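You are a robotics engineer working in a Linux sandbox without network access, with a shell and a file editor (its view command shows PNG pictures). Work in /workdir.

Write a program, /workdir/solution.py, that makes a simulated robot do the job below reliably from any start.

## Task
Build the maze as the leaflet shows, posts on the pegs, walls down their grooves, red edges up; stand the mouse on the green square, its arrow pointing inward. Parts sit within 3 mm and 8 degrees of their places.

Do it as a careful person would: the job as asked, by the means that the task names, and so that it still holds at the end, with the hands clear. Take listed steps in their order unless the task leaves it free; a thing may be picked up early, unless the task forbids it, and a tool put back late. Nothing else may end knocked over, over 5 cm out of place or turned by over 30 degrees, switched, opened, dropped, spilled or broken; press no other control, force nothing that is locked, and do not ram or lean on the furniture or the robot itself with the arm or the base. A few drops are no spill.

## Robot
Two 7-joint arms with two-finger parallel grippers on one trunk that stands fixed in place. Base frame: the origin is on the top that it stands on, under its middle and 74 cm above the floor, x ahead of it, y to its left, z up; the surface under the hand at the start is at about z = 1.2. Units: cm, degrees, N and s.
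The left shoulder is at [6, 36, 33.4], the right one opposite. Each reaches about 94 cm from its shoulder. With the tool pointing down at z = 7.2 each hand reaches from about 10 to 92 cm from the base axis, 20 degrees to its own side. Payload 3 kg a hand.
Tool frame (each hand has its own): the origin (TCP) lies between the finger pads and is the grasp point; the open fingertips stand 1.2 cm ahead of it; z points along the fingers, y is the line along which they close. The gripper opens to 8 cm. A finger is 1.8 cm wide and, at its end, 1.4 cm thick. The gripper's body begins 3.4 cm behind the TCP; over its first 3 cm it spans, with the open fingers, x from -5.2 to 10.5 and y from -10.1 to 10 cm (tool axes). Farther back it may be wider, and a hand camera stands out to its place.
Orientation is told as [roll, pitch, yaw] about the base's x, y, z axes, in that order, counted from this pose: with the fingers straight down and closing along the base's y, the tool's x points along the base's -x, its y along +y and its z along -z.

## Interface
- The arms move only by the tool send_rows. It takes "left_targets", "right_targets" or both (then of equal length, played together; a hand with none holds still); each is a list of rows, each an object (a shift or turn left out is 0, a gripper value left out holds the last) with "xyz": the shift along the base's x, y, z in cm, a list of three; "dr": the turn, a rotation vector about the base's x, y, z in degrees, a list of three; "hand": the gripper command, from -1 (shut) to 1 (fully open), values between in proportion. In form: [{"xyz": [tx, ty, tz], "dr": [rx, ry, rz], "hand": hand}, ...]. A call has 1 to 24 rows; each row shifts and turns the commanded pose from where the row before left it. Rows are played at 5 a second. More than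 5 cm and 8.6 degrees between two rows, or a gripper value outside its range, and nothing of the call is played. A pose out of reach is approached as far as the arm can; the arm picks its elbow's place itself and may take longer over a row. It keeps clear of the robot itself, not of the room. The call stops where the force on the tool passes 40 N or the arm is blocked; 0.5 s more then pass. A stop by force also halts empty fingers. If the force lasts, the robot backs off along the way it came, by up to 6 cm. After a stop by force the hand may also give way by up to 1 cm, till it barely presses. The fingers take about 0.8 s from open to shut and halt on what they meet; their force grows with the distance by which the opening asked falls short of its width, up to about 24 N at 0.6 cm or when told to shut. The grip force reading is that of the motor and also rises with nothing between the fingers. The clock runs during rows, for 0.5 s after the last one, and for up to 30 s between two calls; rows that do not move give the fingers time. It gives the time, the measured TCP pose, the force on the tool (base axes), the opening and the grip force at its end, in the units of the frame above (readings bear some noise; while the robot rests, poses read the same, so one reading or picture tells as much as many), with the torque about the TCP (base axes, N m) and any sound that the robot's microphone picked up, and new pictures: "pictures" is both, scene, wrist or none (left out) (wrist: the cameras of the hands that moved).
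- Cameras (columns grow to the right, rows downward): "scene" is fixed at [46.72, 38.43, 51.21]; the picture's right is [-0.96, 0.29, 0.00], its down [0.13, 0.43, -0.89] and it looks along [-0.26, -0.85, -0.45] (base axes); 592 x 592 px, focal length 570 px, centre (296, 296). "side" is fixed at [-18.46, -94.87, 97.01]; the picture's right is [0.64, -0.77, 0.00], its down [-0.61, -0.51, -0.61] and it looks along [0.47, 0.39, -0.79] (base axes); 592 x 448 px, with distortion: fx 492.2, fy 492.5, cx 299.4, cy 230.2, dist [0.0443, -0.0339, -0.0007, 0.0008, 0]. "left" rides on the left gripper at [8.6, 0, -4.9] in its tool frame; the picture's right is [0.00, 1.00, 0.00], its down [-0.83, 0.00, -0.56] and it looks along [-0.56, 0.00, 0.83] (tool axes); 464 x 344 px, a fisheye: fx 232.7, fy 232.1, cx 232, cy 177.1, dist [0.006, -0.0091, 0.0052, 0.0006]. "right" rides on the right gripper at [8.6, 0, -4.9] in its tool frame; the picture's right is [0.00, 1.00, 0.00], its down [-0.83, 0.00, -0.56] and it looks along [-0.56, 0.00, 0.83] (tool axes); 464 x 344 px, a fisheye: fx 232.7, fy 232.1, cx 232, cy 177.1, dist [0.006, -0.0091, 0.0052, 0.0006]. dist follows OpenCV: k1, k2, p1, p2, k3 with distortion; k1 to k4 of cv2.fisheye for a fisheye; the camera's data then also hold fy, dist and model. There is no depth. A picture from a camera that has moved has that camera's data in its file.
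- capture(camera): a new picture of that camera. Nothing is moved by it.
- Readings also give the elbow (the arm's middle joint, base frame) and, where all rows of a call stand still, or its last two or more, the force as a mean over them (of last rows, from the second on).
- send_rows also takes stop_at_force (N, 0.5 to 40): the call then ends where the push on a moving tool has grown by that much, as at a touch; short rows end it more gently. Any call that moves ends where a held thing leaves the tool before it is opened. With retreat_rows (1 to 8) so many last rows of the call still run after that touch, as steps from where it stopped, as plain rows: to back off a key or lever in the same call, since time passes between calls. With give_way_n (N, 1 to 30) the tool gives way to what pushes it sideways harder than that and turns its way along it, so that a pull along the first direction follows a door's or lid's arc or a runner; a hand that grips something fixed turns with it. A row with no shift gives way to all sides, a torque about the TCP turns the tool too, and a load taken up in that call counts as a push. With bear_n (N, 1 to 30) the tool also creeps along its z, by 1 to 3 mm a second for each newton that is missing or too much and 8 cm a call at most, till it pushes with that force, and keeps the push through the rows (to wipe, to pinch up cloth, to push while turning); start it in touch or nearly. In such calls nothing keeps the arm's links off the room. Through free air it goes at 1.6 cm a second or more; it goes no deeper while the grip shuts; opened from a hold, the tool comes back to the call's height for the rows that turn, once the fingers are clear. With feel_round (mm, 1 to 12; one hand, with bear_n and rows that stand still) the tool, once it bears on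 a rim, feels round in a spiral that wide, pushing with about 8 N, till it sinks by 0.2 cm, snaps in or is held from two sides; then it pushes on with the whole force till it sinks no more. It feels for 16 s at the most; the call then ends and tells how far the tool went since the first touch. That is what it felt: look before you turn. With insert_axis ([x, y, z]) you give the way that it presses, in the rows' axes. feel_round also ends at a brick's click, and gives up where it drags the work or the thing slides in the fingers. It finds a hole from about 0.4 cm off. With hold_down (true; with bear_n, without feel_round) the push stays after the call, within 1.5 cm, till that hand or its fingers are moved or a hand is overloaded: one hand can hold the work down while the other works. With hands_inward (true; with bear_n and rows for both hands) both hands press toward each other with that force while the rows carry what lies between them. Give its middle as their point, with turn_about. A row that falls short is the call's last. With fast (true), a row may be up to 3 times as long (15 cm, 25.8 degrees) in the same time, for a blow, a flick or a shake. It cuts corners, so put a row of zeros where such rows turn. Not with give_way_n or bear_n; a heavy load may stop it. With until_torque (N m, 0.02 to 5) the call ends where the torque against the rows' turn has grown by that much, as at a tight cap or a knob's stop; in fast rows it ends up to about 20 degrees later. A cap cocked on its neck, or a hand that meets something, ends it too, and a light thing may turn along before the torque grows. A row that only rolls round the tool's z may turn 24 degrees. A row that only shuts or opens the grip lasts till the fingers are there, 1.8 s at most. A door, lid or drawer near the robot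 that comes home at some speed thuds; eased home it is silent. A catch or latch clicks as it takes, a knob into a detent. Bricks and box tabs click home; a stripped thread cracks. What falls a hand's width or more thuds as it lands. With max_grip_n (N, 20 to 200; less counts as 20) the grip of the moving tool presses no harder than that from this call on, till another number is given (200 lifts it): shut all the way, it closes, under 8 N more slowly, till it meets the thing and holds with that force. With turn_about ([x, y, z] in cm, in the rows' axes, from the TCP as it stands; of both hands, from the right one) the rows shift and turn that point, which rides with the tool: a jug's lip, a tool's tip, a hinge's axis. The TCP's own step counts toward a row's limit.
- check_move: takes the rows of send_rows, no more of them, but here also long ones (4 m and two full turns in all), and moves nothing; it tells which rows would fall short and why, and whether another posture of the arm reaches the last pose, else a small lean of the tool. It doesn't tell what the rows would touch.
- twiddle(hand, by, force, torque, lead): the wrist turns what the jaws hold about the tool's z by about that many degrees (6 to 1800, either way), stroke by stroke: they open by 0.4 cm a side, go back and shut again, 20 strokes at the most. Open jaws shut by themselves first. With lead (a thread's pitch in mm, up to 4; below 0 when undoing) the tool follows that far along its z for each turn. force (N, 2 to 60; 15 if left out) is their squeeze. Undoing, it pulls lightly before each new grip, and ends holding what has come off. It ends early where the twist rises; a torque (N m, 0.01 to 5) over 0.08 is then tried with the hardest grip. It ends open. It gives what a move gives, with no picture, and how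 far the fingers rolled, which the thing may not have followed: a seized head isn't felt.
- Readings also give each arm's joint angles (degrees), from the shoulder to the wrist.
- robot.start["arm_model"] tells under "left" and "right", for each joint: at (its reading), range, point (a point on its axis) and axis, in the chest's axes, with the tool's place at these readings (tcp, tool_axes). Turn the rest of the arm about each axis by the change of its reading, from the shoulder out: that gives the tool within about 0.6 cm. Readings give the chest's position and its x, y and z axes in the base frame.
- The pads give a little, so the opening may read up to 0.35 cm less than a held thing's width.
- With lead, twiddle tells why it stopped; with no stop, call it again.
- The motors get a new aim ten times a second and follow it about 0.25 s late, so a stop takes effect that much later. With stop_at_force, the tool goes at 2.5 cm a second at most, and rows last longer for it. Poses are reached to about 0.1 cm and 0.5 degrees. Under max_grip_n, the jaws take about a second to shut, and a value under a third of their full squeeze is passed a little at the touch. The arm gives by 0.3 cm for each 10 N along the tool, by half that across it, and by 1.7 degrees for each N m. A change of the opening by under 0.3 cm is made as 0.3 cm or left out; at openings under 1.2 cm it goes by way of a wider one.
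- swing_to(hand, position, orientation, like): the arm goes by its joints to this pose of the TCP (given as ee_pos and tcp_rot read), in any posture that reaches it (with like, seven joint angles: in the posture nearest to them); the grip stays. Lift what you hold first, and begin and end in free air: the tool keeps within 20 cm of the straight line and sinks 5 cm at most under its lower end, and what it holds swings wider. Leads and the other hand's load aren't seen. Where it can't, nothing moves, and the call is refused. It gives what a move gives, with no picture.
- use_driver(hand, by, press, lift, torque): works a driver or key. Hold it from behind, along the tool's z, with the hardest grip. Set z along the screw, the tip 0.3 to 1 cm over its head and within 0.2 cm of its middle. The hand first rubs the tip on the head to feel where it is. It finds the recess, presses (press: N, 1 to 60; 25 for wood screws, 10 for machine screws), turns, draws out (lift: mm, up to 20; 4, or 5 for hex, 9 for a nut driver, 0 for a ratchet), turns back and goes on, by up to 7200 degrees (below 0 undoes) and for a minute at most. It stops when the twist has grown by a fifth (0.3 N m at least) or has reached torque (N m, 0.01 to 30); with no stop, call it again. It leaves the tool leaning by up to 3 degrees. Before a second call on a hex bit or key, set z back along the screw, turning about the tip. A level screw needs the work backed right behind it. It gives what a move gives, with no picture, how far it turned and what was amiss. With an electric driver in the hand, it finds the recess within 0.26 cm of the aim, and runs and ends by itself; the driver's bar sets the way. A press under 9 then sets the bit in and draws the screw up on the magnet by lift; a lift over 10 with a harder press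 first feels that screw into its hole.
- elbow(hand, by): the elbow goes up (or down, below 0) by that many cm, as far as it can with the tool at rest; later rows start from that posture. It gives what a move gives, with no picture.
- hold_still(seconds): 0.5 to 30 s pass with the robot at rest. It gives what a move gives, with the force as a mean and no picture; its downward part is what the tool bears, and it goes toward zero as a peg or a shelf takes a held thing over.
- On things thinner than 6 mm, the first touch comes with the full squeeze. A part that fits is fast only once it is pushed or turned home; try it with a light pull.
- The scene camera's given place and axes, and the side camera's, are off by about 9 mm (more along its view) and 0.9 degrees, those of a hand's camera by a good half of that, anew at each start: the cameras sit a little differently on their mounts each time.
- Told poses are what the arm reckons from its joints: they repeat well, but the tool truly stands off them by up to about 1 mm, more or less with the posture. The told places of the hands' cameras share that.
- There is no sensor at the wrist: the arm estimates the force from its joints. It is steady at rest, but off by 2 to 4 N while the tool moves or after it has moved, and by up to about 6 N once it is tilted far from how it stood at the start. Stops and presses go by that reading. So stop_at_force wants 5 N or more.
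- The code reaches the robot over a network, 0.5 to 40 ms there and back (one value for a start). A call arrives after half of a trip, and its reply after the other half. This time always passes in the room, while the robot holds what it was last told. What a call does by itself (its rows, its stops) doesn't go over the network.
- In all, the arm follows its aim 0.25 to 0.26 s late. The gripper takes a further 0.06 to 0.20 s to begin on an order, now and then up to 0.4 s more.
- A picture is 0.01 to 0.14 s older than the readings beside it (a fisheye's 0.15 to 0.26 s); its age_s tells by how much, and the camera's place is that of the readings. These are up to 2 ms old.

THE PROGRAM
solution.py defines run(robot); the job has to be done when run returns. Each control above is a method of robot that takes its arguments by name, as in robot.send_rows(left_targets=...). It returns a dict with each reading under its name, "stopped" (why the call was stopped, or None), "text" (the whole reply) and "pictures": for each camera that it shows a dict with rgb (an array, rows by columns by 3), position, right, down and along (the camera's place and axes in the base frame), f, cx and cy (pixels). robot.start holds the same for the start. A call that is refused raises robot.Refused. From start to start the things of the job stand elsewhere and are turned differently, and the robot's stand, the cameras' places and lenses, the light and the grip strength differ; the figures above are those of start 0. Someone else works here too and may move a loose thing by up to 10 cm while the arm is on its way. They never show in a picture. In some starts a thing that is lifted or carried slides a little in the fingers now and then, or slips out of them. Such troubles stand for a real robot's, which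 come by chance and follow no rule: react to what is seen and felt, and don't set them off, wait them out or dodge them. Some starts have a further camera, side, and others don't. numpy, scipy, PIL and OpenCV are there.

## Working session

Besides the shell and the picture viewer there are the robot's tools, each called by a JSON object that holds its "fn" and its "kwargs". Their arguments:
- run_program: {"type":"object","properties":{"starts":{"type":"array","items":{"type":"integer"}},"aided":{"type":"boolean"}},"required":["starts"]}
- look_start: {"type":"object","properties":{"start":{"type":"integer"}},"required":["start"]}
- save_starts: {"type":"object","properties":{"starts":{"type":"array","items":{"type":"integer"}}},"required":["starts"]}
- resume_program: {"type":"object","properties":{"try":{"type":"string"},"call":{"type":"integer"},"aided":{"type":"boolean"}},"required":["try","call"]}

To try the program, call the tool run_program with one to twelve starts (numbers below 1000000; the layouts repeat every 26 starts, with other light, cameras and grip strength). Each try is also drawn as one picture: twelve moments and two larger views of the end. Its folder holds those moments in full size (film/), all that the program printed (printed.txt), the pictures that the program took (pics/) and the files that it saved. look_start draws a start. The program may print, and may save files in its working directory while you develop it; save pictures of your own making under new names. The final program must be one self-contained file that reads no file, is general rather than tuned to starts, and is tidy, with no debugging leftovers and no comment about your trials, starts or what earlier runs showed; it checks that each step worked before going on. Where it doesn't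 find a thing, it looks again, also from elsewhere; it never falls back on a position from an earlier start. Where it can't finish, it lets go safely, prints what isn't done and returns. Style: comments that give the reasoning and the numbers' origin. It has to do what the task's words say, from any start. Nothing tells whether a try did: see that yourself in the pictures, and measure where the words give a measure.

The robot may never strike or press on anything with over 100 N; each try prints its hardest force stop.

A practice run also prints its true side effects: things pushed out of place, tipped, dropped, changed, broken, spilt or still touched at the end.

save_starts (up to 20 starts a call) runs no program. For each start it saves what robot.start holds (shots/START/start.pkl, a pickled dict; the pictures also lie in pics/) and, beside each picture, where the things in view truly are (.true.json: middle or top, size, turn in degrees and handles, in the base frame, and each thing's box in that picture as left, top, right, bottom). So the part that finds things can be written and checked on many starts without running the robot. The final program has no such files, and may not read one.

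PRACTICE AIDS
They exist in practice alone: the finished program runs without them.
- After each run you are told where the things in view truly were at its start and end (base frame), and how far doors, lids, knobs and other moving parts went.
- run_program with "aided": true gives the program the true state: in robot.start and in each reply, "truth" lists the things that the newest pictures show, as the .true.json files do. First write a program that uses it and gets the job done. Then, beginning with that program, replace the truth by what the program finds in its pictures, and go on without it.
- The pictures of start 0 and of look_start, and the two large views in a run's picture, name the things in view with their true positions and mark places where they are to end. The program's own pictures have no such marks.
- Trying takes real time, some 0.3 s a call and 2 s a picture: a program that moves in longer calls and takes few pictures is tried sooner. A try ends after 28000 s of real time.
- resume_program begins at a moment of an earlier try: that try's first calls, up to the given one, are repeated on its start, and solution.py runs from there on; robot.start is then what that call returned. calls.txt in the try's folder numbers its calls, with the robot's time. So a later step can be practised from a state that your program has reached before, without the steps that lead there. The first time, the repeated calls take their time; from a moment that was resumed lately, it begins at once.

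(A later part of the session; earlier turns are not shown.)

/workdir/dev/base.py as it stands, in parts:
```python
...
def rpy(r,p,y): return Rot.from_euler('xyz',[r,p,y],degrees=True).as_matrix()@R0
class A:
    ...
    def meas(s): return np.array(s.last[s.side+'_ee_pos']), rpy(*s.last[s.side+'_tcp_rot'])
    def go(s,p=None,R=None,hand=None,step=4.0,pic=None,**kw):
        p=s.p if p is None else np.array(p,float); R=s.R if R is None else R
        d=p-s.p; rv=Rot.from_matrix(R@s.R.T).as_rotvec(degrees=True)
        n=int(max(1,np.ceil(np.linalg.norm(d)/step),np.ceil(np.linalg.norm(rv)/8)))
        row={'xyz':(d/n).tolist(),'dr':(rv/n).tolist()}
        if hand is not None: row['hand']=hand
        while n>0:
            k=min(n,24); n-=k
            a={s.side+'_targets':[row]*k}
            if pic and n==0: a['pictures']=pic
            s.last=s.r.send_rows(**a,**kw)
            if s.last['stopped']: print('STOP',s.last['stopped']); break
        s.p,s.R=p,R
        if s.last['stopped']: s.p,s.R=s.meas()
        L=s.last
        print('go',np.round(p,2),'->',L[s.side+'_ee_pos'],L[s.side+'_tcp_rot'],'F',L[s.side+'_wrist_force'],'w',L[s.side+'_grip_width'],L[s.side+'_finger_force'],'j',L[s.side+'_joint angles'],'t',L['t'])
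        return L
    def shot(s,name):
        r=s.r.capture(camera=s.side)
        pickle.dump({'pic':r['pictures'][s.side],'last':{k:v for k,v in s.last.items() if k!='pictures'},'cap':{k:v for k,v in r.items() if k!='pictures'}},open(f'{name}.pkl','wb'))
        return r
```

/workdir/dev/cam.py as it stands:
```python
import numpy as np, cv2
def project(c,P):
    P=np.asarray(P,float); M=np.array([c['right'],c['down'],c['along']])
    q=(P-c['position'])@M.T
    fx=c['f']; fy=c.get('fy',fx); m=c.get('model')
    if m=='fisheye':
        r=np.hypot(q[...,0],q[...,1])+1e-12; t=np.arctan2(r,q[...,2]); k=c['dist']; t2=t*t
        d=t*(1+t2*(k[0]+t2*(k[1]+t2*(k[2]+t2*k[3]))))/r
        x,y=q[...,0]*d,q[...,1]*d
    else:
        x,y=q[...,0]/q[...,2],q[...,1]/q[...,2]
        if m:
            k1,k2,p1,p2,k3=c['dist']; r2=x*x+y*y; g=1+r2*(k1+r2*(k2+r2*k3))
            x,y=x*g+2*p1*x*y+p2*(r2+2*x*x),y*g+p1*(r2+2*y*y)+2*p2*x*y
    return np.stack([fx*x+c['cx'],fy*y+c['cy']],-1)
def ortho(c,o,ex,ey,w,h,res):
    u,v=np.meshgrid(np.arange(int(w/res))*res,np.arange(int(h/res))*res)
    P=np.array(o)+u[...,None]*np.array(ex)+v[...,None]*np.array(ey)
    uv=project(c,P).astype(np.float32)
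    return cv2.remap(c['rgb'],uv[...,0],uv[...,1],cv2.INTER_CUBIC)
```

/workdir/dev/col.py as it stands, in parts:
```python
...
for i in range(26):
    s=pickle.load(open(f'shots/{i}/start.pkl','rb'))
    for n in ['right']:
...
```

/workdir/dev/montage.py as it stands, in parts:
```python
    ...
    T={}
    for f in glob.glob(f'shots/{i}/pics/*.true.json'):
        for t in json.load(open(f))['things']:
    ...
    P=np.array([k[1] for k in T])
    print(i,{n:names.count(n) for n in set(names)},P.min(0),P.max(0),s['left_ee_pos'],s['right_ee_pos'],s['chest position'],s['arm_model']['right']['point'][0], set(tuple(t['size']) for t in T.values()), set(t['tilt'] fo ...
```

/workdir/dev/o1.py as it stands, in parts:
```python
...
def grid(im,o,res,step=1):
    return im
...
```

View /workdir/view/a.png

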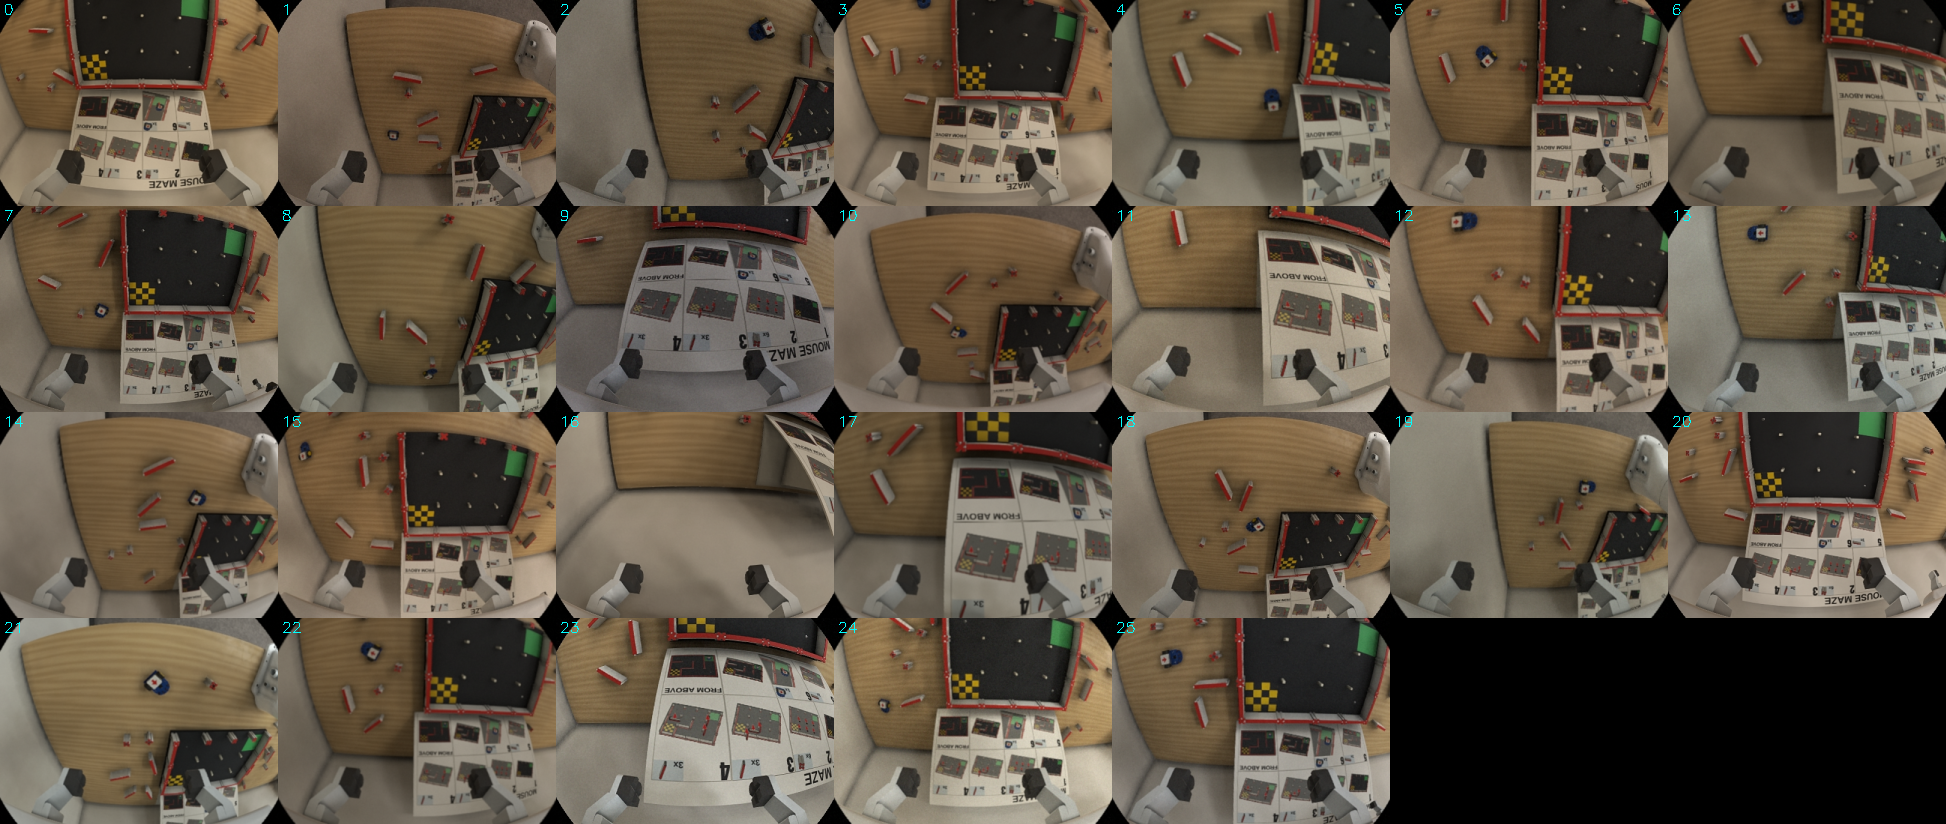

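```bash
cd /workdir && cat > dev/geo.py <<'E'
import sys; sys.path.insert(0,'dev')
from cam import *
import pickle
from PIL import Image
from scipy.spatial.transform import Rotation as Rot
from scipy.optimize import least_squares
def chan(im,gamma=1.0):
    x=(im.astype(np.float32)/255)**gamma*255
    f=x[::3,::3].reshape(-1,3).astype(float); f=f[(f.sum(1)>40)]
    w=np.array([1.12,-2,.91])
    for it in range(6):
        r=f@w/np.linalg.norm(w); W=1/(1+(r/2.5)**2)**2
        e,v=np.linalg.eigh((f*W[:,None]).T@f+ 1e4*(np.eye(3)-np.outer([1.12,-2,.91],[1.12,-2,.91])/6.08)); w=v[:,0]*2/-v[1,0]
    return (x@w).astype(np.float32)
def rect(cx,cy,hx,hy,z,sg,step=0.4,sides='all'):
    P=[];N=[]
    for d,(a,b) in (((1,0),(hx,hy)),((-1,0),(hx,hy)),((0,1),(hy,hx)),((0,-1),(hy,hx))):
        if sides=='x' and d[0]==0 or sides=='y' and d[1]==0: continue
        for t in np.linspace(-1,1,8)*(b-0.3):
            P.append([cx+d[0]*a+abs(d[1])*t,cy+d[1]*a+abs(d[0])*t,z]); N.append([d[0],d[1],0])
    return np.array(P),np.array(N,float),np.full(len(P),sg)
names=['pitch','ztop','ww','pw','gh','yh','zf','wl']
def model(g):
    p,zt,ww,pw,gh,yh,zf,wl=g
    o=[]
    for i in range(4): o.append(rect(1.5*p,(i-1.5)*p,ww/2,wl/2,zt,1,sides='x'))
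    for j in range(3):
        for s in (-2,2): o.append(rect((j-1)*p,s*p,wl/2,ww/2,zt,1,sides='y'))
    for i in range(3):
        c=np.array([-1.5*p,(i-1)*p,zt])
        P=[];N=[]
        for d in np.array([[1,0,0],[-1,0,0],[0,1,0],[0,-1,0.]]):
            for t in (-.52,.52): P.append(c+d*pw/2+t*np.array([d[1],d[0],0])); N.append(d)
        o.append((np.array(P),np.array(N),np.ones(8)))
    o.append(rect(-p,1.5*p,gh,gh,zf,-1))
    for a in range(4):
        for b in range(4):
            if (a+b)%2==0: o.append(rect(p+(a-1.5)*yh/2,-1.5*p+(b-1.5)*yh/2,yh/4,yh/4,zf,-1))
    return [np.concatenate(x) for x in zip(*o)]
def cam2(c,d):
    M=np.array([c['right'],c['down'],c['along']]); c=dict(c)
    c['position']=c['position']+d[:3]@M
    M=Rot.from_rotvec(d[3:6]).as_matrix()@M
    c['right'],c['down'],c['along']=M
    return c
def place(P,m):
    R=Rot.from_euler('z',m[2]).as_matrix(); return P@R.T+[m[0],m[1],0]
def measure(c,ch,P,N,S,rad):
    u=project(c,P); T=np.cross(N,[0,0,1.]); t=project(c,P+.01*T)-u; t/=np.linalg.norm(t,axis=1,keepdims=True)
    n=np.c_[-t[:,1],t[:,0]]; n*=np.sign(((project(c,P+.01*N)-u)*n).sum(1))[:,None]
    s=np.arange(-rad-2,rad+2.01,.25)
    xy=(u[:,None]+s[None,:,None]*n[:,None]).astype(np.float32)
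    pr=cv2.remap(ch,xy[...,0],xy[...,1],cv2.INTER_LINEAR,borderValue=np.nan)*S[:,None]
    g=np.nan_to_num(pr[:,:-1]-pr[:,1:]); sm=(s[1:]+s[:-1])/2
    gs=cv2.GaussianBlur(g,(9,1),2); gs[:,np.abs(sm)>rad]=-1e9
    k=gs.argmax(1); e=sm[k]
    for it in range(3):
        W=np.clip(g,0,None)*np.clip(2.25-np.abs(sm-e[:,None]),0,.5)*2; e=(W*sm).sum(1)/(W.sum(1)+1e-6)
    ok=(W.sum(1)>20)&np.isfinite(pr).all(1)&(np.abs(e)<rad)
    return u+e[:,None]*n,n,ok
if __name__=='__main__':
    gamma=float(sys.argv[1])
    R='runs/004_start0/'
    V=[pickle.load(open(R+f's{n}.pkl','rb'))['pic'] for n in range(15)]
    C=[chan(v['rgb'],gamma) for v in V]
    g0=np.array([10,4.8,1,1.6,4.2,4.2,1.2,8.0])
    x=np.r_[np.zeros(6),34.8,-47.9,0,g0[:7]*0,np.zeros(6*len(V))]
    def unpack(x): return x[:6],x[6:9],np.r_[g0[:7]+x[9:16],8],x[16:].reshape(-1,6)
    for rad in (10,6,4,2,2,2):
        d,m,g,pv=unpack(x); P,N,S=model(g); obs=[]
        for v,ch,q in zip(V,C,pv):
            obs.append(measure(cam2(v,d+q),ch,place(P,m),place(N,[0,0,m[2]]),S,rad))
        def res(x):
            d,m,g,pv=unpack(x); P=place(model(g)[0],m); r=[]
            for v,q,(e,n,ok) in zip(V,pv,obs):
                r.append(((project(cam2(v,d+q),P[ok])-e[ok])*n[ok]).sum(1))
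            r=np.concatenate(r); s=.1*rad
            r=np.sign(r)*np.sqrt(np.log1p((r/s)**2))*.3
            return np.r_[r,(pv/[.03,.03,.03,.001,.001,.001]).ravel(),d/[.4,.4,.4,.01,.01,.01],x[15]/.002]
        x=least_squares(res,x,x_scale='jac',max_nfev=8).x
        d,m,g,pv=unpack(x); P=place(model(g)[0],m)
        rr=[((project(cam2(v,d+q),P[ok])-e[ok])*n[ok]).sum(1) for v,q,(e,n,ok) in zip(V,pv,obs)]
        print(rad,np.round(d[:3],3),np.round(np.degrees(d[3:]),2),np.round(m,4),dict(zip(names,np.round(g,3).tolist())),'mad %.3f'%np.median(np.abs(np.concatenate(rr))))
    for r,q in zip(rr,pv): print(len(r),'%.3f %.3f'%(np.median(r),np.median(np.abs(r))),np.round(q[:3],3),np.round(np.degrees(q[3:]),2))
E
time python3 dev/geo.py 1.0; python3 dev/geo.py 2.2 | sed -n 6p
```

```text
10 [ 0.03  -0.249  0.561] [ 0.43  0.28 -0.1 ] [ 3.52787e+01 -4.83314e+01 -1.00000e-04] {'pitch': 9.742, 'ztop': 4.721, 'ww': 1.072, 'pw': 1.401, 'gh': 3.928, 'yh': 3.91, 'zf': 1.2, 'wl': 8.0} mad 0.670
6 [ 0.056 -0.202  0.679] [ 0.39  0.28 -0.07] [ 3.54460e+01 -4.83984e+01  3.00000e-04] {'pitch': 9.676, 'ztop': 4.715, 'ww': 1.06, 'pw': 1.115, 'gh': 3.78, 'yh': 3.903, 'zf': 1.2, 'wl': 8.0} mad 0.447
4 [ 0.06  -0.205  0.652] [ 0.36  0.27 -0.06] [ 3.54372e+01 -4.84137e+01  4.00000e-04] {'pitch': 9.661, 'ztop': 4.721, 'ww': 1.056, 'pw': 0.891, 'gh': 3.702, 'yh': 3.903, 'zf': 1.2, 'wl': 8.0} mad 0.359
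2 [ 0.05  -0.288  0.495] [ 0.21  0.32 -0.06] [ 3.52278e+01 -4.84189e+01 -6.00000e-04] {'pitch': 9.663, 'ztop': 4.698, 'ww': 1.046, 'pw': 0.93, 'gh': 3.686, 'yh': 3.899, 'zf': 1.2, 'wl': 8.0} mad 0.211
2 [ 0.043 -0.307  0.455] [ 0.18  0.34 -0.07] [ 3.51817e+01 -4.84148e+01 -1.50000e-03] {'pitch': 9.664, 'ztop': 4.689, 'ww': 1.043, 'pw': 0.997, 'gh': 3.688, 'yh': 3.899, 'zf': 1.2, 'wl': 8.0} mad 0.201
2 [ 0.044 -0.31   0.446] [ 0.17  0.34 -0.08] [ 3.51733e+01 -4.84124e+01 -1.70000e-03] {'pitch': 9.666, 'ztop': 4.688, 'ww': 1.044, 'pw': 1.014, 'gh': 3.691, 'yh': 3.899, 'zf': 1.2, 'wl': 8.0} mad 0.199
391 0.091 0.179 [ 0.006  0.004 -0.029] [-0.01 -0.   -0.05]
386 0.057 0.143 [0.021 0.048 0.002] [ 0.06 -0.06  0.04]
322 0.062 0.184 [-0.003 -0.085 -0.017] [-0.09 -0.   -0.01]
331 0.061 0.159 [0.023 0.014 0.009] [ 0.02 -0.02 -0.  ]
142 0.015 0.207 [-0.001  0.076  0.015] [ 0.08 -0.02  0.05]
102 -0.067 0.230 [-0.028 -0.059  0.002] [-0.05  0.04 -0.04]
49 -0.369 1.219 [ 0.01  -0.007 -0.012] [-0.02  0.01 -0.03]
109 0.121 0.128 [-0.002  0.015  0.009] [ 0.02 -0.    0.  ]
79 0.109 0.136 [ 0.    -0.025 -0.021] [-0.04 -0.   -0.  ]
55 0.129 0.157 [-0.     0.012  0.005] [ 0.01 -0.   -0.  ]
359 -0.088 0.530 [-0.009  0.049 -0.001] [0.12 0.02 0.03]
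74 -0.012 0.877 [-0.019 -0.006  0.017] [-0.01  0.05  0.01]
16 -0.451 0.544 [-0.002 -0.003  0.004] [-0.01  0.01  0.  ]
110 0.056 0.480 [ 0.004 -0.034  0.024] [-0.09 -0.02 -0.  ]
22 0.045 1.411 [-0.001 -0.001 -0.004] [0.   0.01 0.  ]
2 [ 0.044 -0.058  0.368] [ 0.07  0.22 -0.25] [ 3.51554e+01 -4.83060e+01 -2.50000e-03] {'pitch': 9.688, 'ztop': 4.908, 'ww': 1.095, 'pw': 1.558, 'gh': 4.086, 'yh': 3.85, 'zf': 1.2, 'wl': 8.0} mad 0.350
real	0m9.041s
user	0m14.260s
sys	0m0.140s
```

```bash
cd /workdir && sed -i 's/g0=np.array(\[10,4.8,1,1.6,4.2,4.2,1.2,8.0\])/g0=np.array([9.6,4.8,1,1.6,3.9,3.9,1.2,8.0])/; s/x=np.r_\[np.zeros(6),34.8,-47.9,0,/x=np.r_[.05,-.2,.65,.006,.005,0,35.4,-48.4,0,/; s/for rad in (10,6,4,2,2,2):/for it,rad in enumerate((8,8,6,6,4,4,3,3,2,2,2)):/; s|x\[15\]/.002\]|x[15]/.002,x[9:15]/(.005 if it<5 else 1)]|' dev/geo.py && python3 dev/geo.py 1.0 | tail -n 19; python3 dev/geo.py 2.2 | sed -n 11p
```

```text
3 [0.003 0.22  1.353] [ 0.15  0.21 -0.01] [ 3.62771e+01 -4.85297e+01 -4.00000e-04] {'pitch': 9.573, 'ztop': 4.66, 'ww': 1.044, 'pw': 1.616, 'gh': 3.92, 'yh': 3.872, 'zf': 1.2, 'wl': 8.0} mad 0.243
2 [-0.007  0.202  1.329] [ 0.11  0.18 -0.02] [ 3.62357e+01 -4.85355e+01 -3.00000e-04] {'pitch': 9.568, 'ztop': 4.655, 'ww': 1.037, 'pw': 1.624, 'gh': 3.922, 'yh': 3.868, 'zf': 1.2, 'wl': 8.0} mad 0.207
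2 [-0.008  0.199  1.325] [ 0.1   0.17 -0.02] [ 3.62296e+01 -4.85350e+01 -3.00000e-04] {'pitch': 9.568, 'ztop': 4.656, 'ww': 1.037, 'pw': 1.621, 'gh': 3.923, 'yh': 3.867, 'zf': 1.2, 'wl': 8.0} mad 0.203
2 [-0.009  0.2    1.324] [ 0.11  0.17 -0.02] [ 3.62299e+01 -4.85340e+01 -3.00000e-04] {'pitch': 9.568, 'ztop': 4.656, 'ww': 1.036, 'pw': 1.616, 'gh': 3.924, 'yh': 3.867, 'zf': 1.2, 'wl': 8.0} mad 0.201
373 0.100 0.217 [-0.056  0.107 -0.04 ] [0.19 0.13 0.09]
388 0.049 0.133 [-0.008  0.062  0.014] [ 0.09 -0.02  0.07]
322 0.070 0.174 [ 0.033 -0.064  0.012] [-0.06 -0.03 -0.03]
332 0.067 0.155 [0.006 0.032 0.008] [0.04 0.   0.01]
128 0.018 0.219 [-0.     0.082  0.012] [ 0.08 -0.01  0.04]
78 -0.181 0.444 [-0.004 -0.051 -0.01 ] [-0.05  0.02 -0.05]
59 0.548 1.786 [ 0.008 -0.014 -0.001] [-0.01 -0.01 -0.03]
112 0.096 0.125 [-0.001 -0.014 -0.008] [-0.02  0.01 -0.02]
80 0.120 0.159 [ 0.    -0.044 -0.032] [-0.06  0.01 -0.01]
53 0.091 0.115 [-0.     0.003 -0.   ] [ 0.    0.   -0.01]
91 0.150 1.388 [-0.014  0.001 -0.007] [ 0.01  0.04 -0.01]
399 0.091 0.179 [ 0.025 -0.116 -0.022] [-0.24 -0.08 -0.06]
246 -0.082 0.472 [ 0.059 -0.005  0.059] [-0.04 -0.12  0.  ]
114 0.045 0.662 [-0.011  0.015 -0.003] [ 0.05  0.01 -0.01]
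164 -0.100 0.287 [-0.038  0.007  0.025] [0.01 0.05 0.01]
2 [ 0.009 -0.375  0.292] [ 0.05  0.24 -0.01] [ 3.49905e+01 -4.85511e+01  9.00000e-04] {'pitch': 9.581, 'ztop': 4.788, 'ww': 1.082, 'pw': 1.986, 'gh': 3.703, 'yh': 3.845, 'zf': 1.2, 'wl': 8.0} mad 0.288
```

```bash
cd /workdir && cat > dev/geo2.py <<'E'
import sys; sys.path.insert(0,'dev')
from geo import *
gamma=float(sys.argv[1])
R='runs/004_start0/'
order=[10,11,0,1,12,2,3,13,14,8,4,7,9,5]
V=[pickle.load(open(R+f's{n}.pkl','rb'))['pic'] for n in order]
C=[chan(v['rgb'],gamma) for v in V]
g0=np.array([9.6,4.8,1,1.6,3.9,3.9,1.2,8.0])
x=np.r_[np.zeros(6),34.8,-47.9,0,g0[:7]*0,np.zeros(6*len(V))]
def unpack(x): return x[:6],x[6:9],np.r_[g0[:7]+x[9:16],8],x[16:].reshape(-1,6)
for nv,rad,free in ((1,12,0),(1,8,0),(1,4,0),(1,3,1),(2,12,0),(2,6,0),(2,3,1),(4,10,0),(4,5,0),(4,3,1),(7,10,0),(7,5,0),(7,3,1),(14,8,0),(14,4,0),(14,2,1),(14,2,1)):
    d,m,g,pv=unpack(x); P,N,S=model(g); obs=[]
    for v,ch,q in zip(V[:nv],C,pv):
        obs.append(measure(cam2(v,d+q),ch,place(P,m),place(N,[0,0,m[2]]),S,rad))
    n0=16+6*nv; x0=x.copy()
    def res(y):
        x=np.r_[y,x0[n0:]]
        d,m,g,pv=unpack(x); P=place(model(g)[0],m); r=[]
        for v,q,(e,n,ok) in zip(V,pv,obs):
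            r.append(((project(cam2(v,d+q),P[ok])-e[ok])*n[ok]).sum(1))
        r=np.concatenate(r); s=.15*rad if rad<5 else .5*rad
        r=np.sign(r)*np.sqrt(np.log1p((r/s)**2))*.5
        return np.r_[r,(pv/[.03,.03,.03,.001,.001,.001]).ravel(),d/[.4,.4,.4,.01,.01,.01],x[15]/.002,(x[9:15]-x0[9:15])/(.001 if not free else .1)]
    x[:n0]=least_squares(res,x[:n0],x_scale='jac',max_nfev=20).x
    d,m,g,pv=unpack(x); P=place(model(g)[0],m)
    rr=[((project(cam2(v,d+q),P[ok])-e[ok])*n[ok]).sum(1) for v,q,(e,n,ok) in zip(V,pv,obs)]
    if free: print(nv,rad,np.round(d[:3],3),np.round(np.degrees(d[3:]),2),np.round(m,3).tolist(),np.round(g,3).tolist(),'mad %.3f'%np.median(np.abs(np.concatenate(rr))))
for r,q in zip(rr,pv): print(len(r),'%.3f %.3f'%(np.median(r),np.median(np.abs(r))),np.round(q[:3],3),np.round(np.degrees(q[3:]),2))
E
python3 dev/geo2.py 1.0; python3 dev/geo2.py 2.2 | sed -n 6p
```

```text
1 3 [ 0.002 -0.081  1.045] [1.28 0.43 0.03] [35.641, -48.212, 0.004] [9.766, 4.832, 1.049, 1.629, 3.981, 3.955, 1.2, 8.0] mad 0.109
2 3 [-0.036 -0.084  1.628] [2.95 0.52 0.03] [37.179, -48.64, 0.001] [9.598, 4.683, 1.077, 1.608, 3.935, 3.917, 1.2, 8.0] mad 0.347
4 3 [-0.024 -0.038  1.596] [0.53 0.24 0.02] [36.214, -48.643, 0.001] [9.354, 4.642, 1.037, 1.562, 3.832, 3.803, 1.2, 8.0] mad 0.235
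7 3 [-0.02   0.163  1.477] [0.1  0.34 0.09] [36.302, -48.786, 0.003] [9.423, 4.676, 1.065, 1.597, 3.818, 3.839, 1.2, 8.0] mad 0.208
14 2 [-0.066  0.14   1.31 ] [ 0.15  0.25 -0.2 ] [36.248, -48.717, -0.003] [9.494, 4.688, 1.048, 1.603, 3.867, 3.857, 1.2, 8.0] mad 0.196
14 2 [-0.07   0.152  1.27 ] [ 0.06  0.21 -0.22] [36.187, -48.685, -0.003] [9.513, 4.684, 1.043, 1.615, 3.871, 3.857, 1.2, 8.0] mad 0.186
122 0.008 0.839 [-0.069 -0.002 -0.023] [ 0.02  0.19 -0.05]
400 0.076 0.150 [ 0.019 -0.117  0.072] [-0.26 -0.05 -0.06]
426 0.056 0.164 [-0.05   0.163 -0.146] [ 0.2   0.11 -0.01]
389 0.038 0.136 [-0.045  0.048  0.069] [0.11 0.04 0.17]
254 -0.137 0.337 [0.061 0.016 0.069] [-0.05 -0.16 -0.01]
322 0.084 0.168 [ 0.001 -0.088 -0.002] [-0.09  0.   -0.02]
331 0.070 0.170 [-0.029  0.027 -0.002] [0.04 0.05 0.08]
115 -0.050 1.016 [-0.001  0.027 -0.005] [ 0.09 -0.   -0.  ]
116 -0.179 0.275 [-0.008  0.03  -0.01 ] [0.03 0.01 0.02]
82 0.110 0.140 [ 0.001 -0.068 -0.045] [-0.09 -0.01  0.01]
125 -0.044 0.211 [-0.001  0.102  0.008] [ 0.1  -0.01  0.08]
227 0.172 0.185 [ 0.127 -0.074  0.056] [-0.01 -0.19 -0.19]
55 0.114 0.114 [ 0.    -0.028 -0.023] [-0.04 -0.01  0.01]
73 -0.170 0.295 [-0.007 -0.034 -0.01 ] [-0.04  0.02 -0.02]
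14 2 [ 0.04  -0.192  0.778] [0.75 1.04 0.08] [35.365, -48.734, 0.003] [9.844, 4.677, 1.291, 1.688, 3.988, 3.932, 1.2, 8.0] mad 0.373
```

```bash
cd /workdir && python3 - <<'E'
s=open('dev/base.py').read()
s=s.replace("        s.p,s.R=p,R\n        if s.last['stopped']: s.p,s.R=s.meas()\n","        s.p,s.R=p,R\n        if s.last['stopped']: s.p,s.R=s.meas()\n        elif np.linalg.norm(s.meas()[0]-p)>.5: print(s.last['text']); raise RuntimeError('short')\n")
s=s.replace("        r=s.r.capture(camera=s.side)\n","        s.last=s.r.hold_still(seconds=0.6)\n        r=s.r.capture(camera=s.side)\n")
s+='''
    def check(s,p,R):
        d=np.array(p)-s.p; rv=Rot.from_matrix(R@s.R.T).as_rotvec(degrees=True)
        return s.r.check_move(**{s.side+'_targets':[{'xyz':d.tolist(),'dr':rv.tolist()}]})
'''
open('dev/base.py','w').write(s)
E
cat dev/base.py > solution.py; cat >> solution.py <<'E'
import time
def run(robot):
    a=A(robot,'right'); l=A(robot,'left')
    a.go([42,-49,30],rpy(0,30,0)); a.shot('s10')
    a.go([42,-49,18],rpy(0,30,0)); a.shot('s11')
    a.go([40,-49,22],rpy(0,0,0)); a.shot('s0')
    a.go([40,-49,22],rpy(0,0,90)); a.shot('s1')
    a.go([40,-49,22],rpy(0,0,0)); a.go([40,-49,22],rpy(0,0,-90)); a.shot('s12')
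    a.go([40,-49,22],rpy(0,0,-170)); a.shot('s2')
    a.go([40,-52,10],rpy(0,0,-170)); a.shot('s3')
    a.go([40,-52,10],rpy(0,0,-90)); a.shot('s13')
    a.go([40,-52,10],rpy(0,0,0)); a.shot('s14')
    a.go([40,-52,10],rpy(0,0,90)); a.shot('s8')
    a.go([47,-62,13],rpy(0,-20,0)); a.shot('s4')
    a.go([44,-58,8],rpy(0,0,0)); a.shot('s7')
    a.go([42,-42,8],rpy(0,0,-80)); a.shot('s9')
    a.go([42,-42,8],rpy(0,0,-170)); a.shot('s5')
    a.go([42,-42,15],rpy(0,0,-90))
    for arm in (a,l):
      for p,R in (([21,-44,4],rpy(0,0,90)),([21,-44,4],rpy(0,0,-90)),([21,-35,4],rpy(0,0,90)),([21,-35,4],rpy(0,0,-90)),([21,-54,4],rpy(0,0,90))):
        t=time.time(); r=arm.check(p,R); print(arm.side,p,{k:v for k,v in r.items()},time.time()-t)
    r=robot.elbow(hand='right',by=-10); print(r['text'])
    r=robot.swing_to(hand='right',position=[25,-54,15],orientation=[0,0,90]); print(r['text'])
    r=robot.hold_still(seconds=0.5); print(r['text']); print(r.keys())
E
```

```text
(no output)
```

{"fn": "run_program", "kwargs": {"starts": [0]}}

```text
start 0: the program ran to its end; ended at 61 s after 57 calls; force stops 0; side effects: none; picture: runs/005_start0/film.png
truly, at the start (base frame, cm): maze post middle [51.6, -80.0, 1.8], turned -19.0 degrees; maze post middle [30.4, -25.6, 1.8], turned -57.0 degrees; maze post middle [20.8, -73.6, 1.8], turned 103.0 degrees; maze post middle [54.2, -19.0, 1.8], turned 35.0 degrees; maze post middle [46.2, -94.4, 1.8], turned 18.0 degrees; maze post middle [50.4, -22.0, 1.8], turned 39.0 degrees; maze wall middle [6.1, -19.0, 1.8], turned 135.0 degrees; maze wall middle [48.0, -73.2, 1.8], turned 56.0 degrees; maze wall middle [17.7, -8.3, 1.8], turned -4.0 degrees; maze wall middle [13.3, -65.3, 1.8], turned 90.0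 degrees; maze wall middle [17.5, -24.5, 1.8], turned 141.0 degrees; maze wall middle [18.6, -88.2, 1.8], turned -62.0 degrees; maze wall middle [30.4, -7.7, 1.8], turned -13.0 degrees; maze wall middle [31.6, -79.3, 1.8], turned -105.0 degrees; maze wall middle [34.8, -14.9, 1.8], turned 140.0 degrees; robot mouse middle [7.3, -73.3, 1.1], turned -149.0 degrees
truly, at the end (base frame, cm): maze post middle [51.6, -80.0, 1.8], turned -19.0 degrees; maze post middle [30.4, -25.6, 1.8], turned -57.0 degrees; maze post middle [20.8, -73.6, 1.8], turned 103.0 degrees; maze post middle [54.2, -19.0, 1.8], turned 35.0 degrees; maze post middle [46.2, -94.4, 1.8], turned 18.0 degrees; maze post middle [50.4, -22.0, 1.8], turned 39.0 degrees; maze wall middle [6.1, -19.0, 1.8], turned 135.0 degrees; maze wall middle [48.0, -73.2, 1.8], turned 56.0 degrees; maze wall middle [17.7, -8.3, 1.8], turned -4.0 degrees; maze wall middle [13.3, -65.3, 1.8], turned 90.0 degrees; maze wall middle [17.5, -24.5, 1.8], turned 141.0 degrees; maze wall middle [18.6, -88.2, 1.8], turned -62.0 degrees; maze wall middle [30.4, -7.7, 1.8], turned -13.0 degrees; maze wall middle [31.6, -79.3, 1.8], turned -105.0 degrees; maze wall middle [34.8, -14.9, 1.8], turned 140.0 degrees; robot mouse middle [7.3, -73.3, 1.1], turned -149.0 degrees
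left_ee_pos: [54.43, -10.37, 35.04]
left_tcp_rot: [0.0, 0.0, 0.1]
left_wrist_force: [-1.2, 0.4, 0.0]
left_ft_torque: [0.0, -0.04, -0.08]
left_grip_width: 8.0
left_finger_force: 0.0
left_joint angles: [38.0, 21.5, 7.0, 86.7, -2.7, 71.9, 45.4]
left_elbow: [20.5, 23.39, 59.79]
right_ee_pos: [41.92, -42.05, 14.99]
right_tcp_rot: [0.1, 0.1, -90.1]
right_wrist_force: [1.5, -0.6, -2.8]
right_ft_torque: [0.11, 0.19, 0.03]
right_grip_width: 8.0
right_finger_force: 0.0
right_joint angles: [-85.1, -63.1, 85.2, 155.9, 74.3, 67.6, 31.1]
right_elbow: [11.81, -7.48, 48.31]
chest position: [0.01, -0.0, 33.4]
chest axes: [[1.0, 0.0, 0.0], [0.0, 1.0, 0.0], [0.0, 0.0, 1.0]]
t: 60.3
left_ee_pos: [54.43, -10.38, 35.04]
left_tcp_rot: [0.0, 0.0, 0.1]
left_wrist_force: [-1.1, 0.4, 0.2]
left_ft_torque: [-0.01, -0.05, -0.08]
left_grip_width: 8.0
left_finger_force: 0.0
left_joint angles: [38.0, 21.5, 7.0, 86.7, -2.7, 71.9, 45.4]
left_elbow: [20.5, 23.39, 59.79]
right_ee_pos: [24.99, -54.02, 14.96]
right_tcp_rot: [0.0, 0.1, 89.7]
right_wrist_force: [2.0, 1.4, -2.6]
right_ft_torque: [-0.08, 0.18, 0.08]
right_grip_width: 8.0
right_finger_force: 0.1
right_joint angles: [-97.6, -73.8, 78.8, 173.8, 77.1, 75.0, -181.0]
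right_elbow: [18.0, -7.5, 43.79]
chest position: [0.01, -0.0, 33.4]
chest axes: [[1.0, 0.0, 0.0], [0.0, 1.0, 0.0], [0.0, 0.0, 1.0]]
t: 61.3
left_ee_pos: [54.43, -10.37, 35.04]
left_tcp_rot: [0.0, 0.0, 0.1]
left_wrist_force: [-1.1, 0.5, 0.1]
left_mean force: [-1.08, 0.42, 0.04]
left_ft_torque: [-0.02, -0.04, -0.08]
left_grip_width: 8.0
left_finger_force: 0.1
left_joint angles: [38.0, 21.5, 7.0, 86.7, -2.7, 71.9, 45.4]
left_elbow: [20.5, 23.39, 59.79]
right_ee_pos: [24.99, -54.02, 14.95]
right_tcp_rot: [0.0, 0.1, 90.2]
right_wrist_force: [1.0, 1.7, -2.7]
right_mean force: [1.15, 1.61, -2.74]
right_ft_torque: [-0.08, 0.07, 0.07]
right_grip_width: 8.0
right_finger_force: 0.0
right_joint angles: [-97.6, -73.7, 78.8, 173.8, 77.1, 74.9, -181.5]
right_elbow: [18.0, -7.5, 43.79]
chest position: [0.01, -0.0, 33.4]
chest axes: [[1.0, 0.0, 0.0], [0.0, 1.0, 0.0], [0.0, 0.0, 1.0]]
dict_keys(['stopped', 'text', 't', 'left_ee_pos', 'left_tcp_rot', 'left_wrist_force', 'left_mean force', 'left_ft_torque', 'left_grip_width', 'left_finger_force', 'left_joint angles', 'left_elbow', 'right_ee_pos', 'right_tcp_rot', 'right_wrist_force', 'right_mean force', 'right_ft_torque', 'right_grip_width', 'right_finger_force', 'right_joint angles', 'right_elbow', 'chest position', 'chest axes', 'pictures'])
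```

```bash
cd /workdir && cut -c1-520 runs/005_start0/printed.txt | sed -n 15,30p; sed -i 's/004_start0/005_start0/' dev/geo2.py; python3 dev/geo2.py 1.0; python3 dev/geo2.py 2.2 | sed -n 6p
```

```text
go [ 42. -42.   8.] -> [41.96, -42.05, 7.98] [0.2, -0.2, -170.0] F [0.2, -0.9, -1.5] w 8.0 0.1 j [-95.4, -48.6, 102.0, 154.6, 78.7, 48.2, 108.8] t 49.3
go [ 42. -42.  15.] -> [41.92, -42.07, 15.0] [0.1, 0.1, -90.2] F [0.5, -0.2, -1.6] w 8.0 0.0 j [-80.9, -39.5, 81.2, 157.8, 58.9, 47.4, 39.7] t 53.2
right [21, -44, 4] {'stopped': None, 'text': 'right hand would fall short: row 1 (row 1: joint 4 at its end (1 is at the shoulder); short by 10.3 cm and 77.0 degrees; no clear posture reaches the last pose from here; it does with the tool turned by [11.0, 11.0, 0.0] degrees about the base axes)', 'right hand would fall short': 'row 1 (row 1: joint 4 at its end (1 is at the shoulder); short by 10.3 cm and 77.0 degrees; no clear posture reaches the last pose from here; it does with the tool turned by [11.0, 11.0, 0.0
right [21, -44, 4] {'stopped': None, 'text': 'right hand would fall short: row 1 (row 1: joint 4 at its end (1 is at the shoulder); short by 10.5 cm and 0.0 degrees; no clear posture reaches the last pose from here; it does with the tool turned by [11.0, 11.0, 0.0] degrees about the base axes)', 'right hand would fall short': 'row 1 (row 1: joint 4 at its end (1 is at the shoulder); short by 10.5 cm and 0.0 degrees; no clear posture reaches the last pose from here; it does with the tool turned by [11.0, 11.0, 0.0] 
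right [21, -35, 4] {'stopped': None, 'text': "right hand would fall short: row 1 (row 1: the arm would meet the robot's body; short by 12.3 cm and 90.0 degrees; no clear posture reaches the last pose from here)", 'right hand would fall short': "row 1 (row 1: the arm would meet the robot's body; short by 12.3 cm and 90.0 degrees; no clear posture reaches the last pose from here)", 'pictures': {}} 0.2694284915924072
right [21, -35, 4] {'stopped': None, 'text': 'right hand would fall short: row 1 (row 1: joint 4 at its end (1 is at the shoulder); short by 12.4 cm and 0.0 degrees; no clear posture reaches the last pose from here)', 'right hand would fall short': 'row 1 (row 1: joint 4 at its end (1 is at the shoulder); short by 12.4 cm and 0.0 degrees; no clear posture reaches the last pose from here)', 'pictures': {}} 0.1434335708618164
right [21, -54, 4] {'stopped': None, 'text': 'every row is in reach', 'every row is in reach': '', 'pictures': {}} 0.07334423065185547
left [21, -44, 4] {'stopped': None, 'text': 'left hand would fall short: row 1 (row 1: the arm would meet the other arm; short by 42.2 cm and 67.0 degrees; no clear posture reaches the last pose from here)', 'left hand would fall short': 'row 1 (row 1: the arm would meet the other arm; short by 42.2 cm and 67.0 degrees; no clear posture reaches the last pose from here)', 'pictures': {}} 0.2436072826385498
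left [21, -44, 4] {'stopped': None, 'text': 'left hand would fall short: row 1 (row 1: the arm would meet the other arm; short by 47.2 cm and 76.0 degrees; no clear posture reaches the last pose from here)', 'left hand would fall short': 'row 1 (row 1: the arm would meet the other arm; short by 47.2 cm and 76.0 degrees; no clear posture reaches the last pose from here)', 'pictures': {}} 0.27030110359191895
left [21, -35, 4] {'stopped': None, 'text': 'left hand would fall short: row 1 (row 1: the arm would meet the other arm; short by 36.5 cm and 63.0 degrees; no clear posture reaches the last pose from here)', 'left hand would fall short': 'row 1 (row 1: the arm would meet the other arm; short by 36.5 cm and 63.0 degrees; no clear posture reaches the last pose from here)', 'pictures': {}} 0.23352432250976562
left [21, -35, 4] {'stopped': None, 'text': 'left hand would fall short: row 1 (row 1: the arm would meet the other arm; short by 41.7 cm and 73.0 degrees; no clear posture reaches the last pose from here)', 'left hand would fall short': 'row 1 (row 1: the arm would meet the other arm; short by 41.7 cm and 73.0 degrees; no clear posture reaches the last pose from here)', 'pictures': {}} 0.24346208572387695
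left [21, -54, 4] {'stopped': None, 'text': 'left hand would fall short: row 1 (row 1: the arm would meet the other arm; short by 48.6 cm and 69.0 degrees; no clear posture reaches the last pose from here)', 'left hand would fall short': 'row 1 (row 1: the arm would meet the other arm; short by 48.6 cm and 69.0 degrees; no clear posture reaches the last pose from here)', 'pictures': {}} 0.24785184860229492
t: 54.6
left_ee_pos: [54.43, -10.37, 35.04]
left_tcp_rot: [0.0, 0.0, 0.1]
left_wrist_force: [-1.2, 0.4, 0.0]
1 3 [ 0.003 -0.063  0.868] [-0.02  0.11  0.01] [35.802, -48.559, 0.002] [9.735, 4.823, 1.031, 1.63, 3.976, 3.951, 1.2, 8.0] mad 0.113
2 3 [ 0.004 -0.087  1.199] [0.03 0.15 0.01] [35.865, -48.569, 0.002] [9.663, 4.771, 1.027, 1.625, 3.952, 3.917, 1.2, 8.0] mad 0.109
4 3 [-0.107  0.408  1.341] [0.04 0.12 0.02] [36.363, -48.657, 0.002] [9.631, 4.753, 1.034, 1.623, 3.942, 3.902, 1.2, 8.0] mad 0.120
7 3 [-0.127  0.388  1.439] [ 0.05  0.11 -0.06] [36.373, -48.662, 0.0] [9.599, 4.744, 1.03, 1.624, 3.928, 3.891, 1.2, 8.0] mad 0.130
14 2 [-0.13   0.384  1.429] [ 0.06  0.12 -0.1 ] [36.379, -48.652, -0.0] [9.604, 4.731, 1.056, 1.635, 3.931, 3.893, 1.2, 8.0] mad 0.147
14 2 [-0.129  0.384  1.428] [ 0.06  0.13 -0.1 ] [36.379, -48.653, -0.0] [9.604, 4.732, 1.056, 1.635, 3.931, 3.893, 1.2, 8.0] mad 0.147
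472 0.085 0.125 [0.018 0.011 0.003] [ 0.02 -0.04 -0.01]
404 0.098 0.130 [ 0.013 -0.001  0.001] [-0.01  0.01  0.  ]
425 0.098 0.133 [-0.005  0.011 -0.002] [0.02 0.01 0.03]
206 -0.028 0.149 [ 0.004 -0.01  -0.002] [-0.02 -0.    0.01]
394 0.027 0.133 [ 0.01   0.005 -0.009] [ 0.04 -0.06 -0.  ]
440 0.097 0.127 [-0.    -0.006  0.006] [-0.03 -0.   -0.  ]
350 0.095 0.177 [-0.008 -0.012  0.027] [-0.02  0.02 -0.01]
327 -0.034 0.148 [-0.003 -0.002  0.009] [0.01 0.   0.  ]
332 0.004 0.181 [-0.005 -0.003 -0.016] [ 0.02  0.02 -0.02]
213 -0.057 0.215 [-0.02  -0.002 -0.02 ] [0.   0.   0.01]
322 0.088 0.182 [-0.     0.018 -0.006] [ 0.01  0.   -0.  ]
318 0.049 0.155 [-0.003 -0.012 -0.005] [-0.    0.01 -0.01]
252 -0.044 0.150 [ 0.    -0.005  0.006] [-0.01  0.   -0.02]
132 -0.009 0.194 [-0.002  0.01   0.016] [-0.01  0.01  0.02]
14 2 [-0.145  0.39   1.466] [ 0.02  0.11 -0.08] [36.343, -48.63, 0.0] [9.58, 4.796, 1.062, 1.678, 3.885, 3.828, 1.2, 8.0] mad 0.239
```

```bash
cd /workdir && cat > dev/kin.py <<'E'
import numpy as np
def rz(a):
    a=np.asarray(a,float); c,s=np.cos(a),np.sin(a); o=np.zeros_like(c)
    return np.stack([c,-s,o,s,c,o,o,o,o+1],-1).reshape(a.shape+(3,3))
def ry(a):
    a=np.asarray(a,float); c,s=np.cos(a),np.sin(a); o=np.zeros_like(c)
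    return np.stack([c,o,s,o,o+1,o,-s,o,c],-1).reshape(a.shape+(3,3))
def T(R): return np.swapaxes(R,-1,-2)
class Kin:
    U,E,F,W,H=31.6,8.25,38.4,8.8,20.7
    def __init__(s,side):
        s.S=np.array([6,36. if side=='left' else -36,33.4]); s.sg=np.array([-1,1,-1,1,-1,1,-1.]) if side=='left' else np.ones(7)
        s.rng=np.array([[-164.0, 164.0], [-99.0, 99.0], [-164.0, 164.0], [6.0, 174.0], [-164.0, 164.0], [-33.0, 179.0], [-209.0, 119.0]])
    def fk(s,q):
        q=np.radians(np.asarray(q)*s.sg).T
        R=rz(q[0])@ry(q[1])@rz(q[2]); e=s.S+R@[s.E,0,s.U]
        R=R@ry(q[3]); w=e+R@[-s.E,0,s.F]
        R=R@rz(q[4])@ry(q[5]); p=w+R@[-s.W,0,s.H]
        return p,R@rz(q[6]),e,w
    def ik(s,p,R,step=3):
        q7=np.radians(np.arange(s.rng[6,0],s.rng[6,1],step)*s.sg[6])
        R6=R@rz(-q7); w=p-R6@[-s.W,0,s.H]; v=np.einsum('nji,nj->ni',R6,s.S-w); d=np.linalg.norm(v,axis=1)
        a,b=np.hypot(s.E,s.U),np.hypot(s.E,s.F)
        with np.errstate(invalid='ignore'):
            q4=np.arccos((d*d-a*a-b*b)/(2*a*b))+np.arctan2(s.E,s.U)+np.arctan2(s.E,s.F)
            u=-(T(ry(q4))@[s.E,0,s.U]+[-s.E,0,s.F])
            out=[]
            for s5 in (1,-1):
                # rz(-q5) u = ry(q6) v
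                q5=np.arcsin(-v[:,1]/u[:,0]); q5=q5 if s5>0 else np.pi-q5
                q6=np.arctan2(u[:,0]*np.cos(q5),u[:,2])-np.arctan2(v[:,0],v[:,2])
                R3=R6@T(ry(q4)@rz(q5)@ry(q6))
                for s2 in (1,-1):
                    q2=s2*np.arccos(np.clip(R3[:,2,2],-1,1)); q1=np.arctan2(s2*R3[:,1,2],s2*R3[:,0,2]); q3=np.arctan2(s2*R3[:,2,1],-s2*R3[:,2,0])
                    out.append(np.degrees(np.c_[q1,q2,q3,q4,q5,q6,q7])*s.sg)
            q=np.vstack(out); q[:,:6]=(q[:,:6]+180)%360-180
            return q[((q>s.rng[:,0])&(q<s.rng[:,1])).all(1)]
E
cat > dev/t1.py <<'E'
import sys; sys.path.insert(0,'dev')
from kin import *; from base import *
import pickle,glob,json
for i in (0,1,9):
    s=pickle.load(open(f'shots/{i}/start.pkl','rb'))
    for side in ('left','right'):
        k=Kin(side); q=s['arm_model'][side]['at']; p,R,e,w=k.fk(q)
        Q=k.ik(p,R,1); P=k.fk(Q)
        print(side,np.round(p-s[side+'_ee_pos'],2),np.round(e-s[side+'_elbow'],2),np.abs(R-rpy(*s[side+'_tcp_rot'])).max().round(4),len(Q),np.abs(P[0]-p).max().round(5),np.abs(P[1]-R).max().round(5))
import matplotlib; matplotlib.use('Agg'); import matplotlib.pyplot as plt
fig,ax=plt.subplots(figsize=(15,8))
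yc={0:-49,1:-39,2:-29,3:-39,4:-19,5:-29,6:1,7:-29,8:-39,9:1,10:-49,11:1,12:-29,13:-19,14:-39,15:-29,16:1,17:-19,18:-49,19:-29,20:-39,21:-49,22:-29,23:1,24:-39,25:-19}
col={-49:'r',-39:'orange',-29:'g',-19:'c',1:'b'}
for i in range(26):
    Tt={}
    for f in glob.glob(f'shots/{i}/pics/*.true.json'):
        for t in json.load(open(f))['things']: Tt[(t['name'],tuple(t['centre']))]=t
    for t in Tt.values():
        x,y,_=t['centre']; a=np.radians(t['yaw'])
        if 'wall' in t['name']: ax.plot([-y-4.2*np.sin(a),-y+4.2*np.sin(a)],[x+4.2*np.cos(a),x-4.2*np.cos(a)],c=col[yc[i]])
        else: ax.plot(-y,x,'s' if 'post' in t['name'] else 'o',c=col[yc[i]],ms=5 if 'post' in t['name'] else 12)
for y in (-36,36):
    for r in (7,20,75): ax.add_patch(plt.Circle((y,6),r,fill=False))
ax.set_aspect('equal'); ax.set_xlim(-55,100); ax.set_ylim(-5,75); ax.grid(); plt.tight_layout(); plt.savefig('view/a.png',dpi=90)
E
python3 dev/t1.py
```

```text
left [ 0.01 -0.02  0.03] [0.01 0.01 0.02] 0.0011 109 0.0 0.0
right [-0.02 -0.04  0.  ] [-0.05  0.05  0.01] 0.0002 216 0.0 0.0
left [ 0.   -0.01 -0.01] [0.01 0.03 0.02] 0.0008 105 0.0 0.0
right [-0.04  0.    0.01] [-0.   -0.03 -0.03] 0.0009 177 0.0 0.0
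left [ 0.   -0.01  0.02] [ 0.01 -0.03  0.04] 0.0005 208 0.0 0.0
right [0.02 0.02 0.  ] [ 0.04  0.04 -0.02] 0.0002 162 0.0 0.0Traceback (most recent call last):
  File "/workdir/dev/t1.py", line 10, in <module>
    import matplotlib; matplotlib.use('Agg'); import matplotlib.pyplot as plt
    ^^^^^^^^^^^^^^^^^
ModuleNotFoundError: No module named 'matplotlib'
```

```bash
cd /workdir && cat > dev/t1.py <<'E'
import numpy as np, cv2, glob, json
from PIL import Image
yc={0:-49,1:-39,2:-29,3:-39,4:-19,5:-29,6:1,7:-29,8:-39,9:1,10:-49,11:1,12:-29,13:-19,14:-39,15:-29,16:1,17:-19,18:-49,19:-29,20:-39,21:-49,22:-29,23:1,24:-39,25:-19}
col={-49:(255,0,0),-39:(255,150,0),-29:(0,170,0),-19:(0,200,200),1:(0,0,255)}
im=np.full((800,1550,3),255,np.uint8)
px=lambda x,y:(int((55-y)*10),int((75-x)*10))
for i in range(26):
    Tt={}
    for f in glob.glob(f'shots/{i}/pics/*.true.json'):
        for t in json.load(open(f))['things']: Tt[(t['name'],tuple(t['centre']))]=t
    for t in Tt.values():
        x,y,_=t['centre']; a=np.radians(t['yaw']); c=col[yc[i]]
        if 'wall' in t['name']: cv2.line(im,px(x+4.2*np.cos(a),y+4.2*np.sin(a)),px(x-4.2*np.cos(a),y-4.2*np.sin(a)),c,2)
        elif 'post' in t['name']: cv2.circle(im,px(x,y),6,c,-1)
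        else: cv2.circle(im,px(x,y),25,c,2)
for y in (-36,36):
    for r in (7,20,75): cv2.circle(im,px(6,y),r*10,(0,0,0),1)
for x in range(0,80,10): cv2.putText(im,str(x),px(x,55),0,.5,(0,0,0))
for y in range(-90,60,10): cv2.putText(im,str(y),px(-4,y),0,.5,(0,0,0))
Image.fromarray(im).save('view/a.png')
E
python3 dev/t1.py
```

```text
(no output)
```

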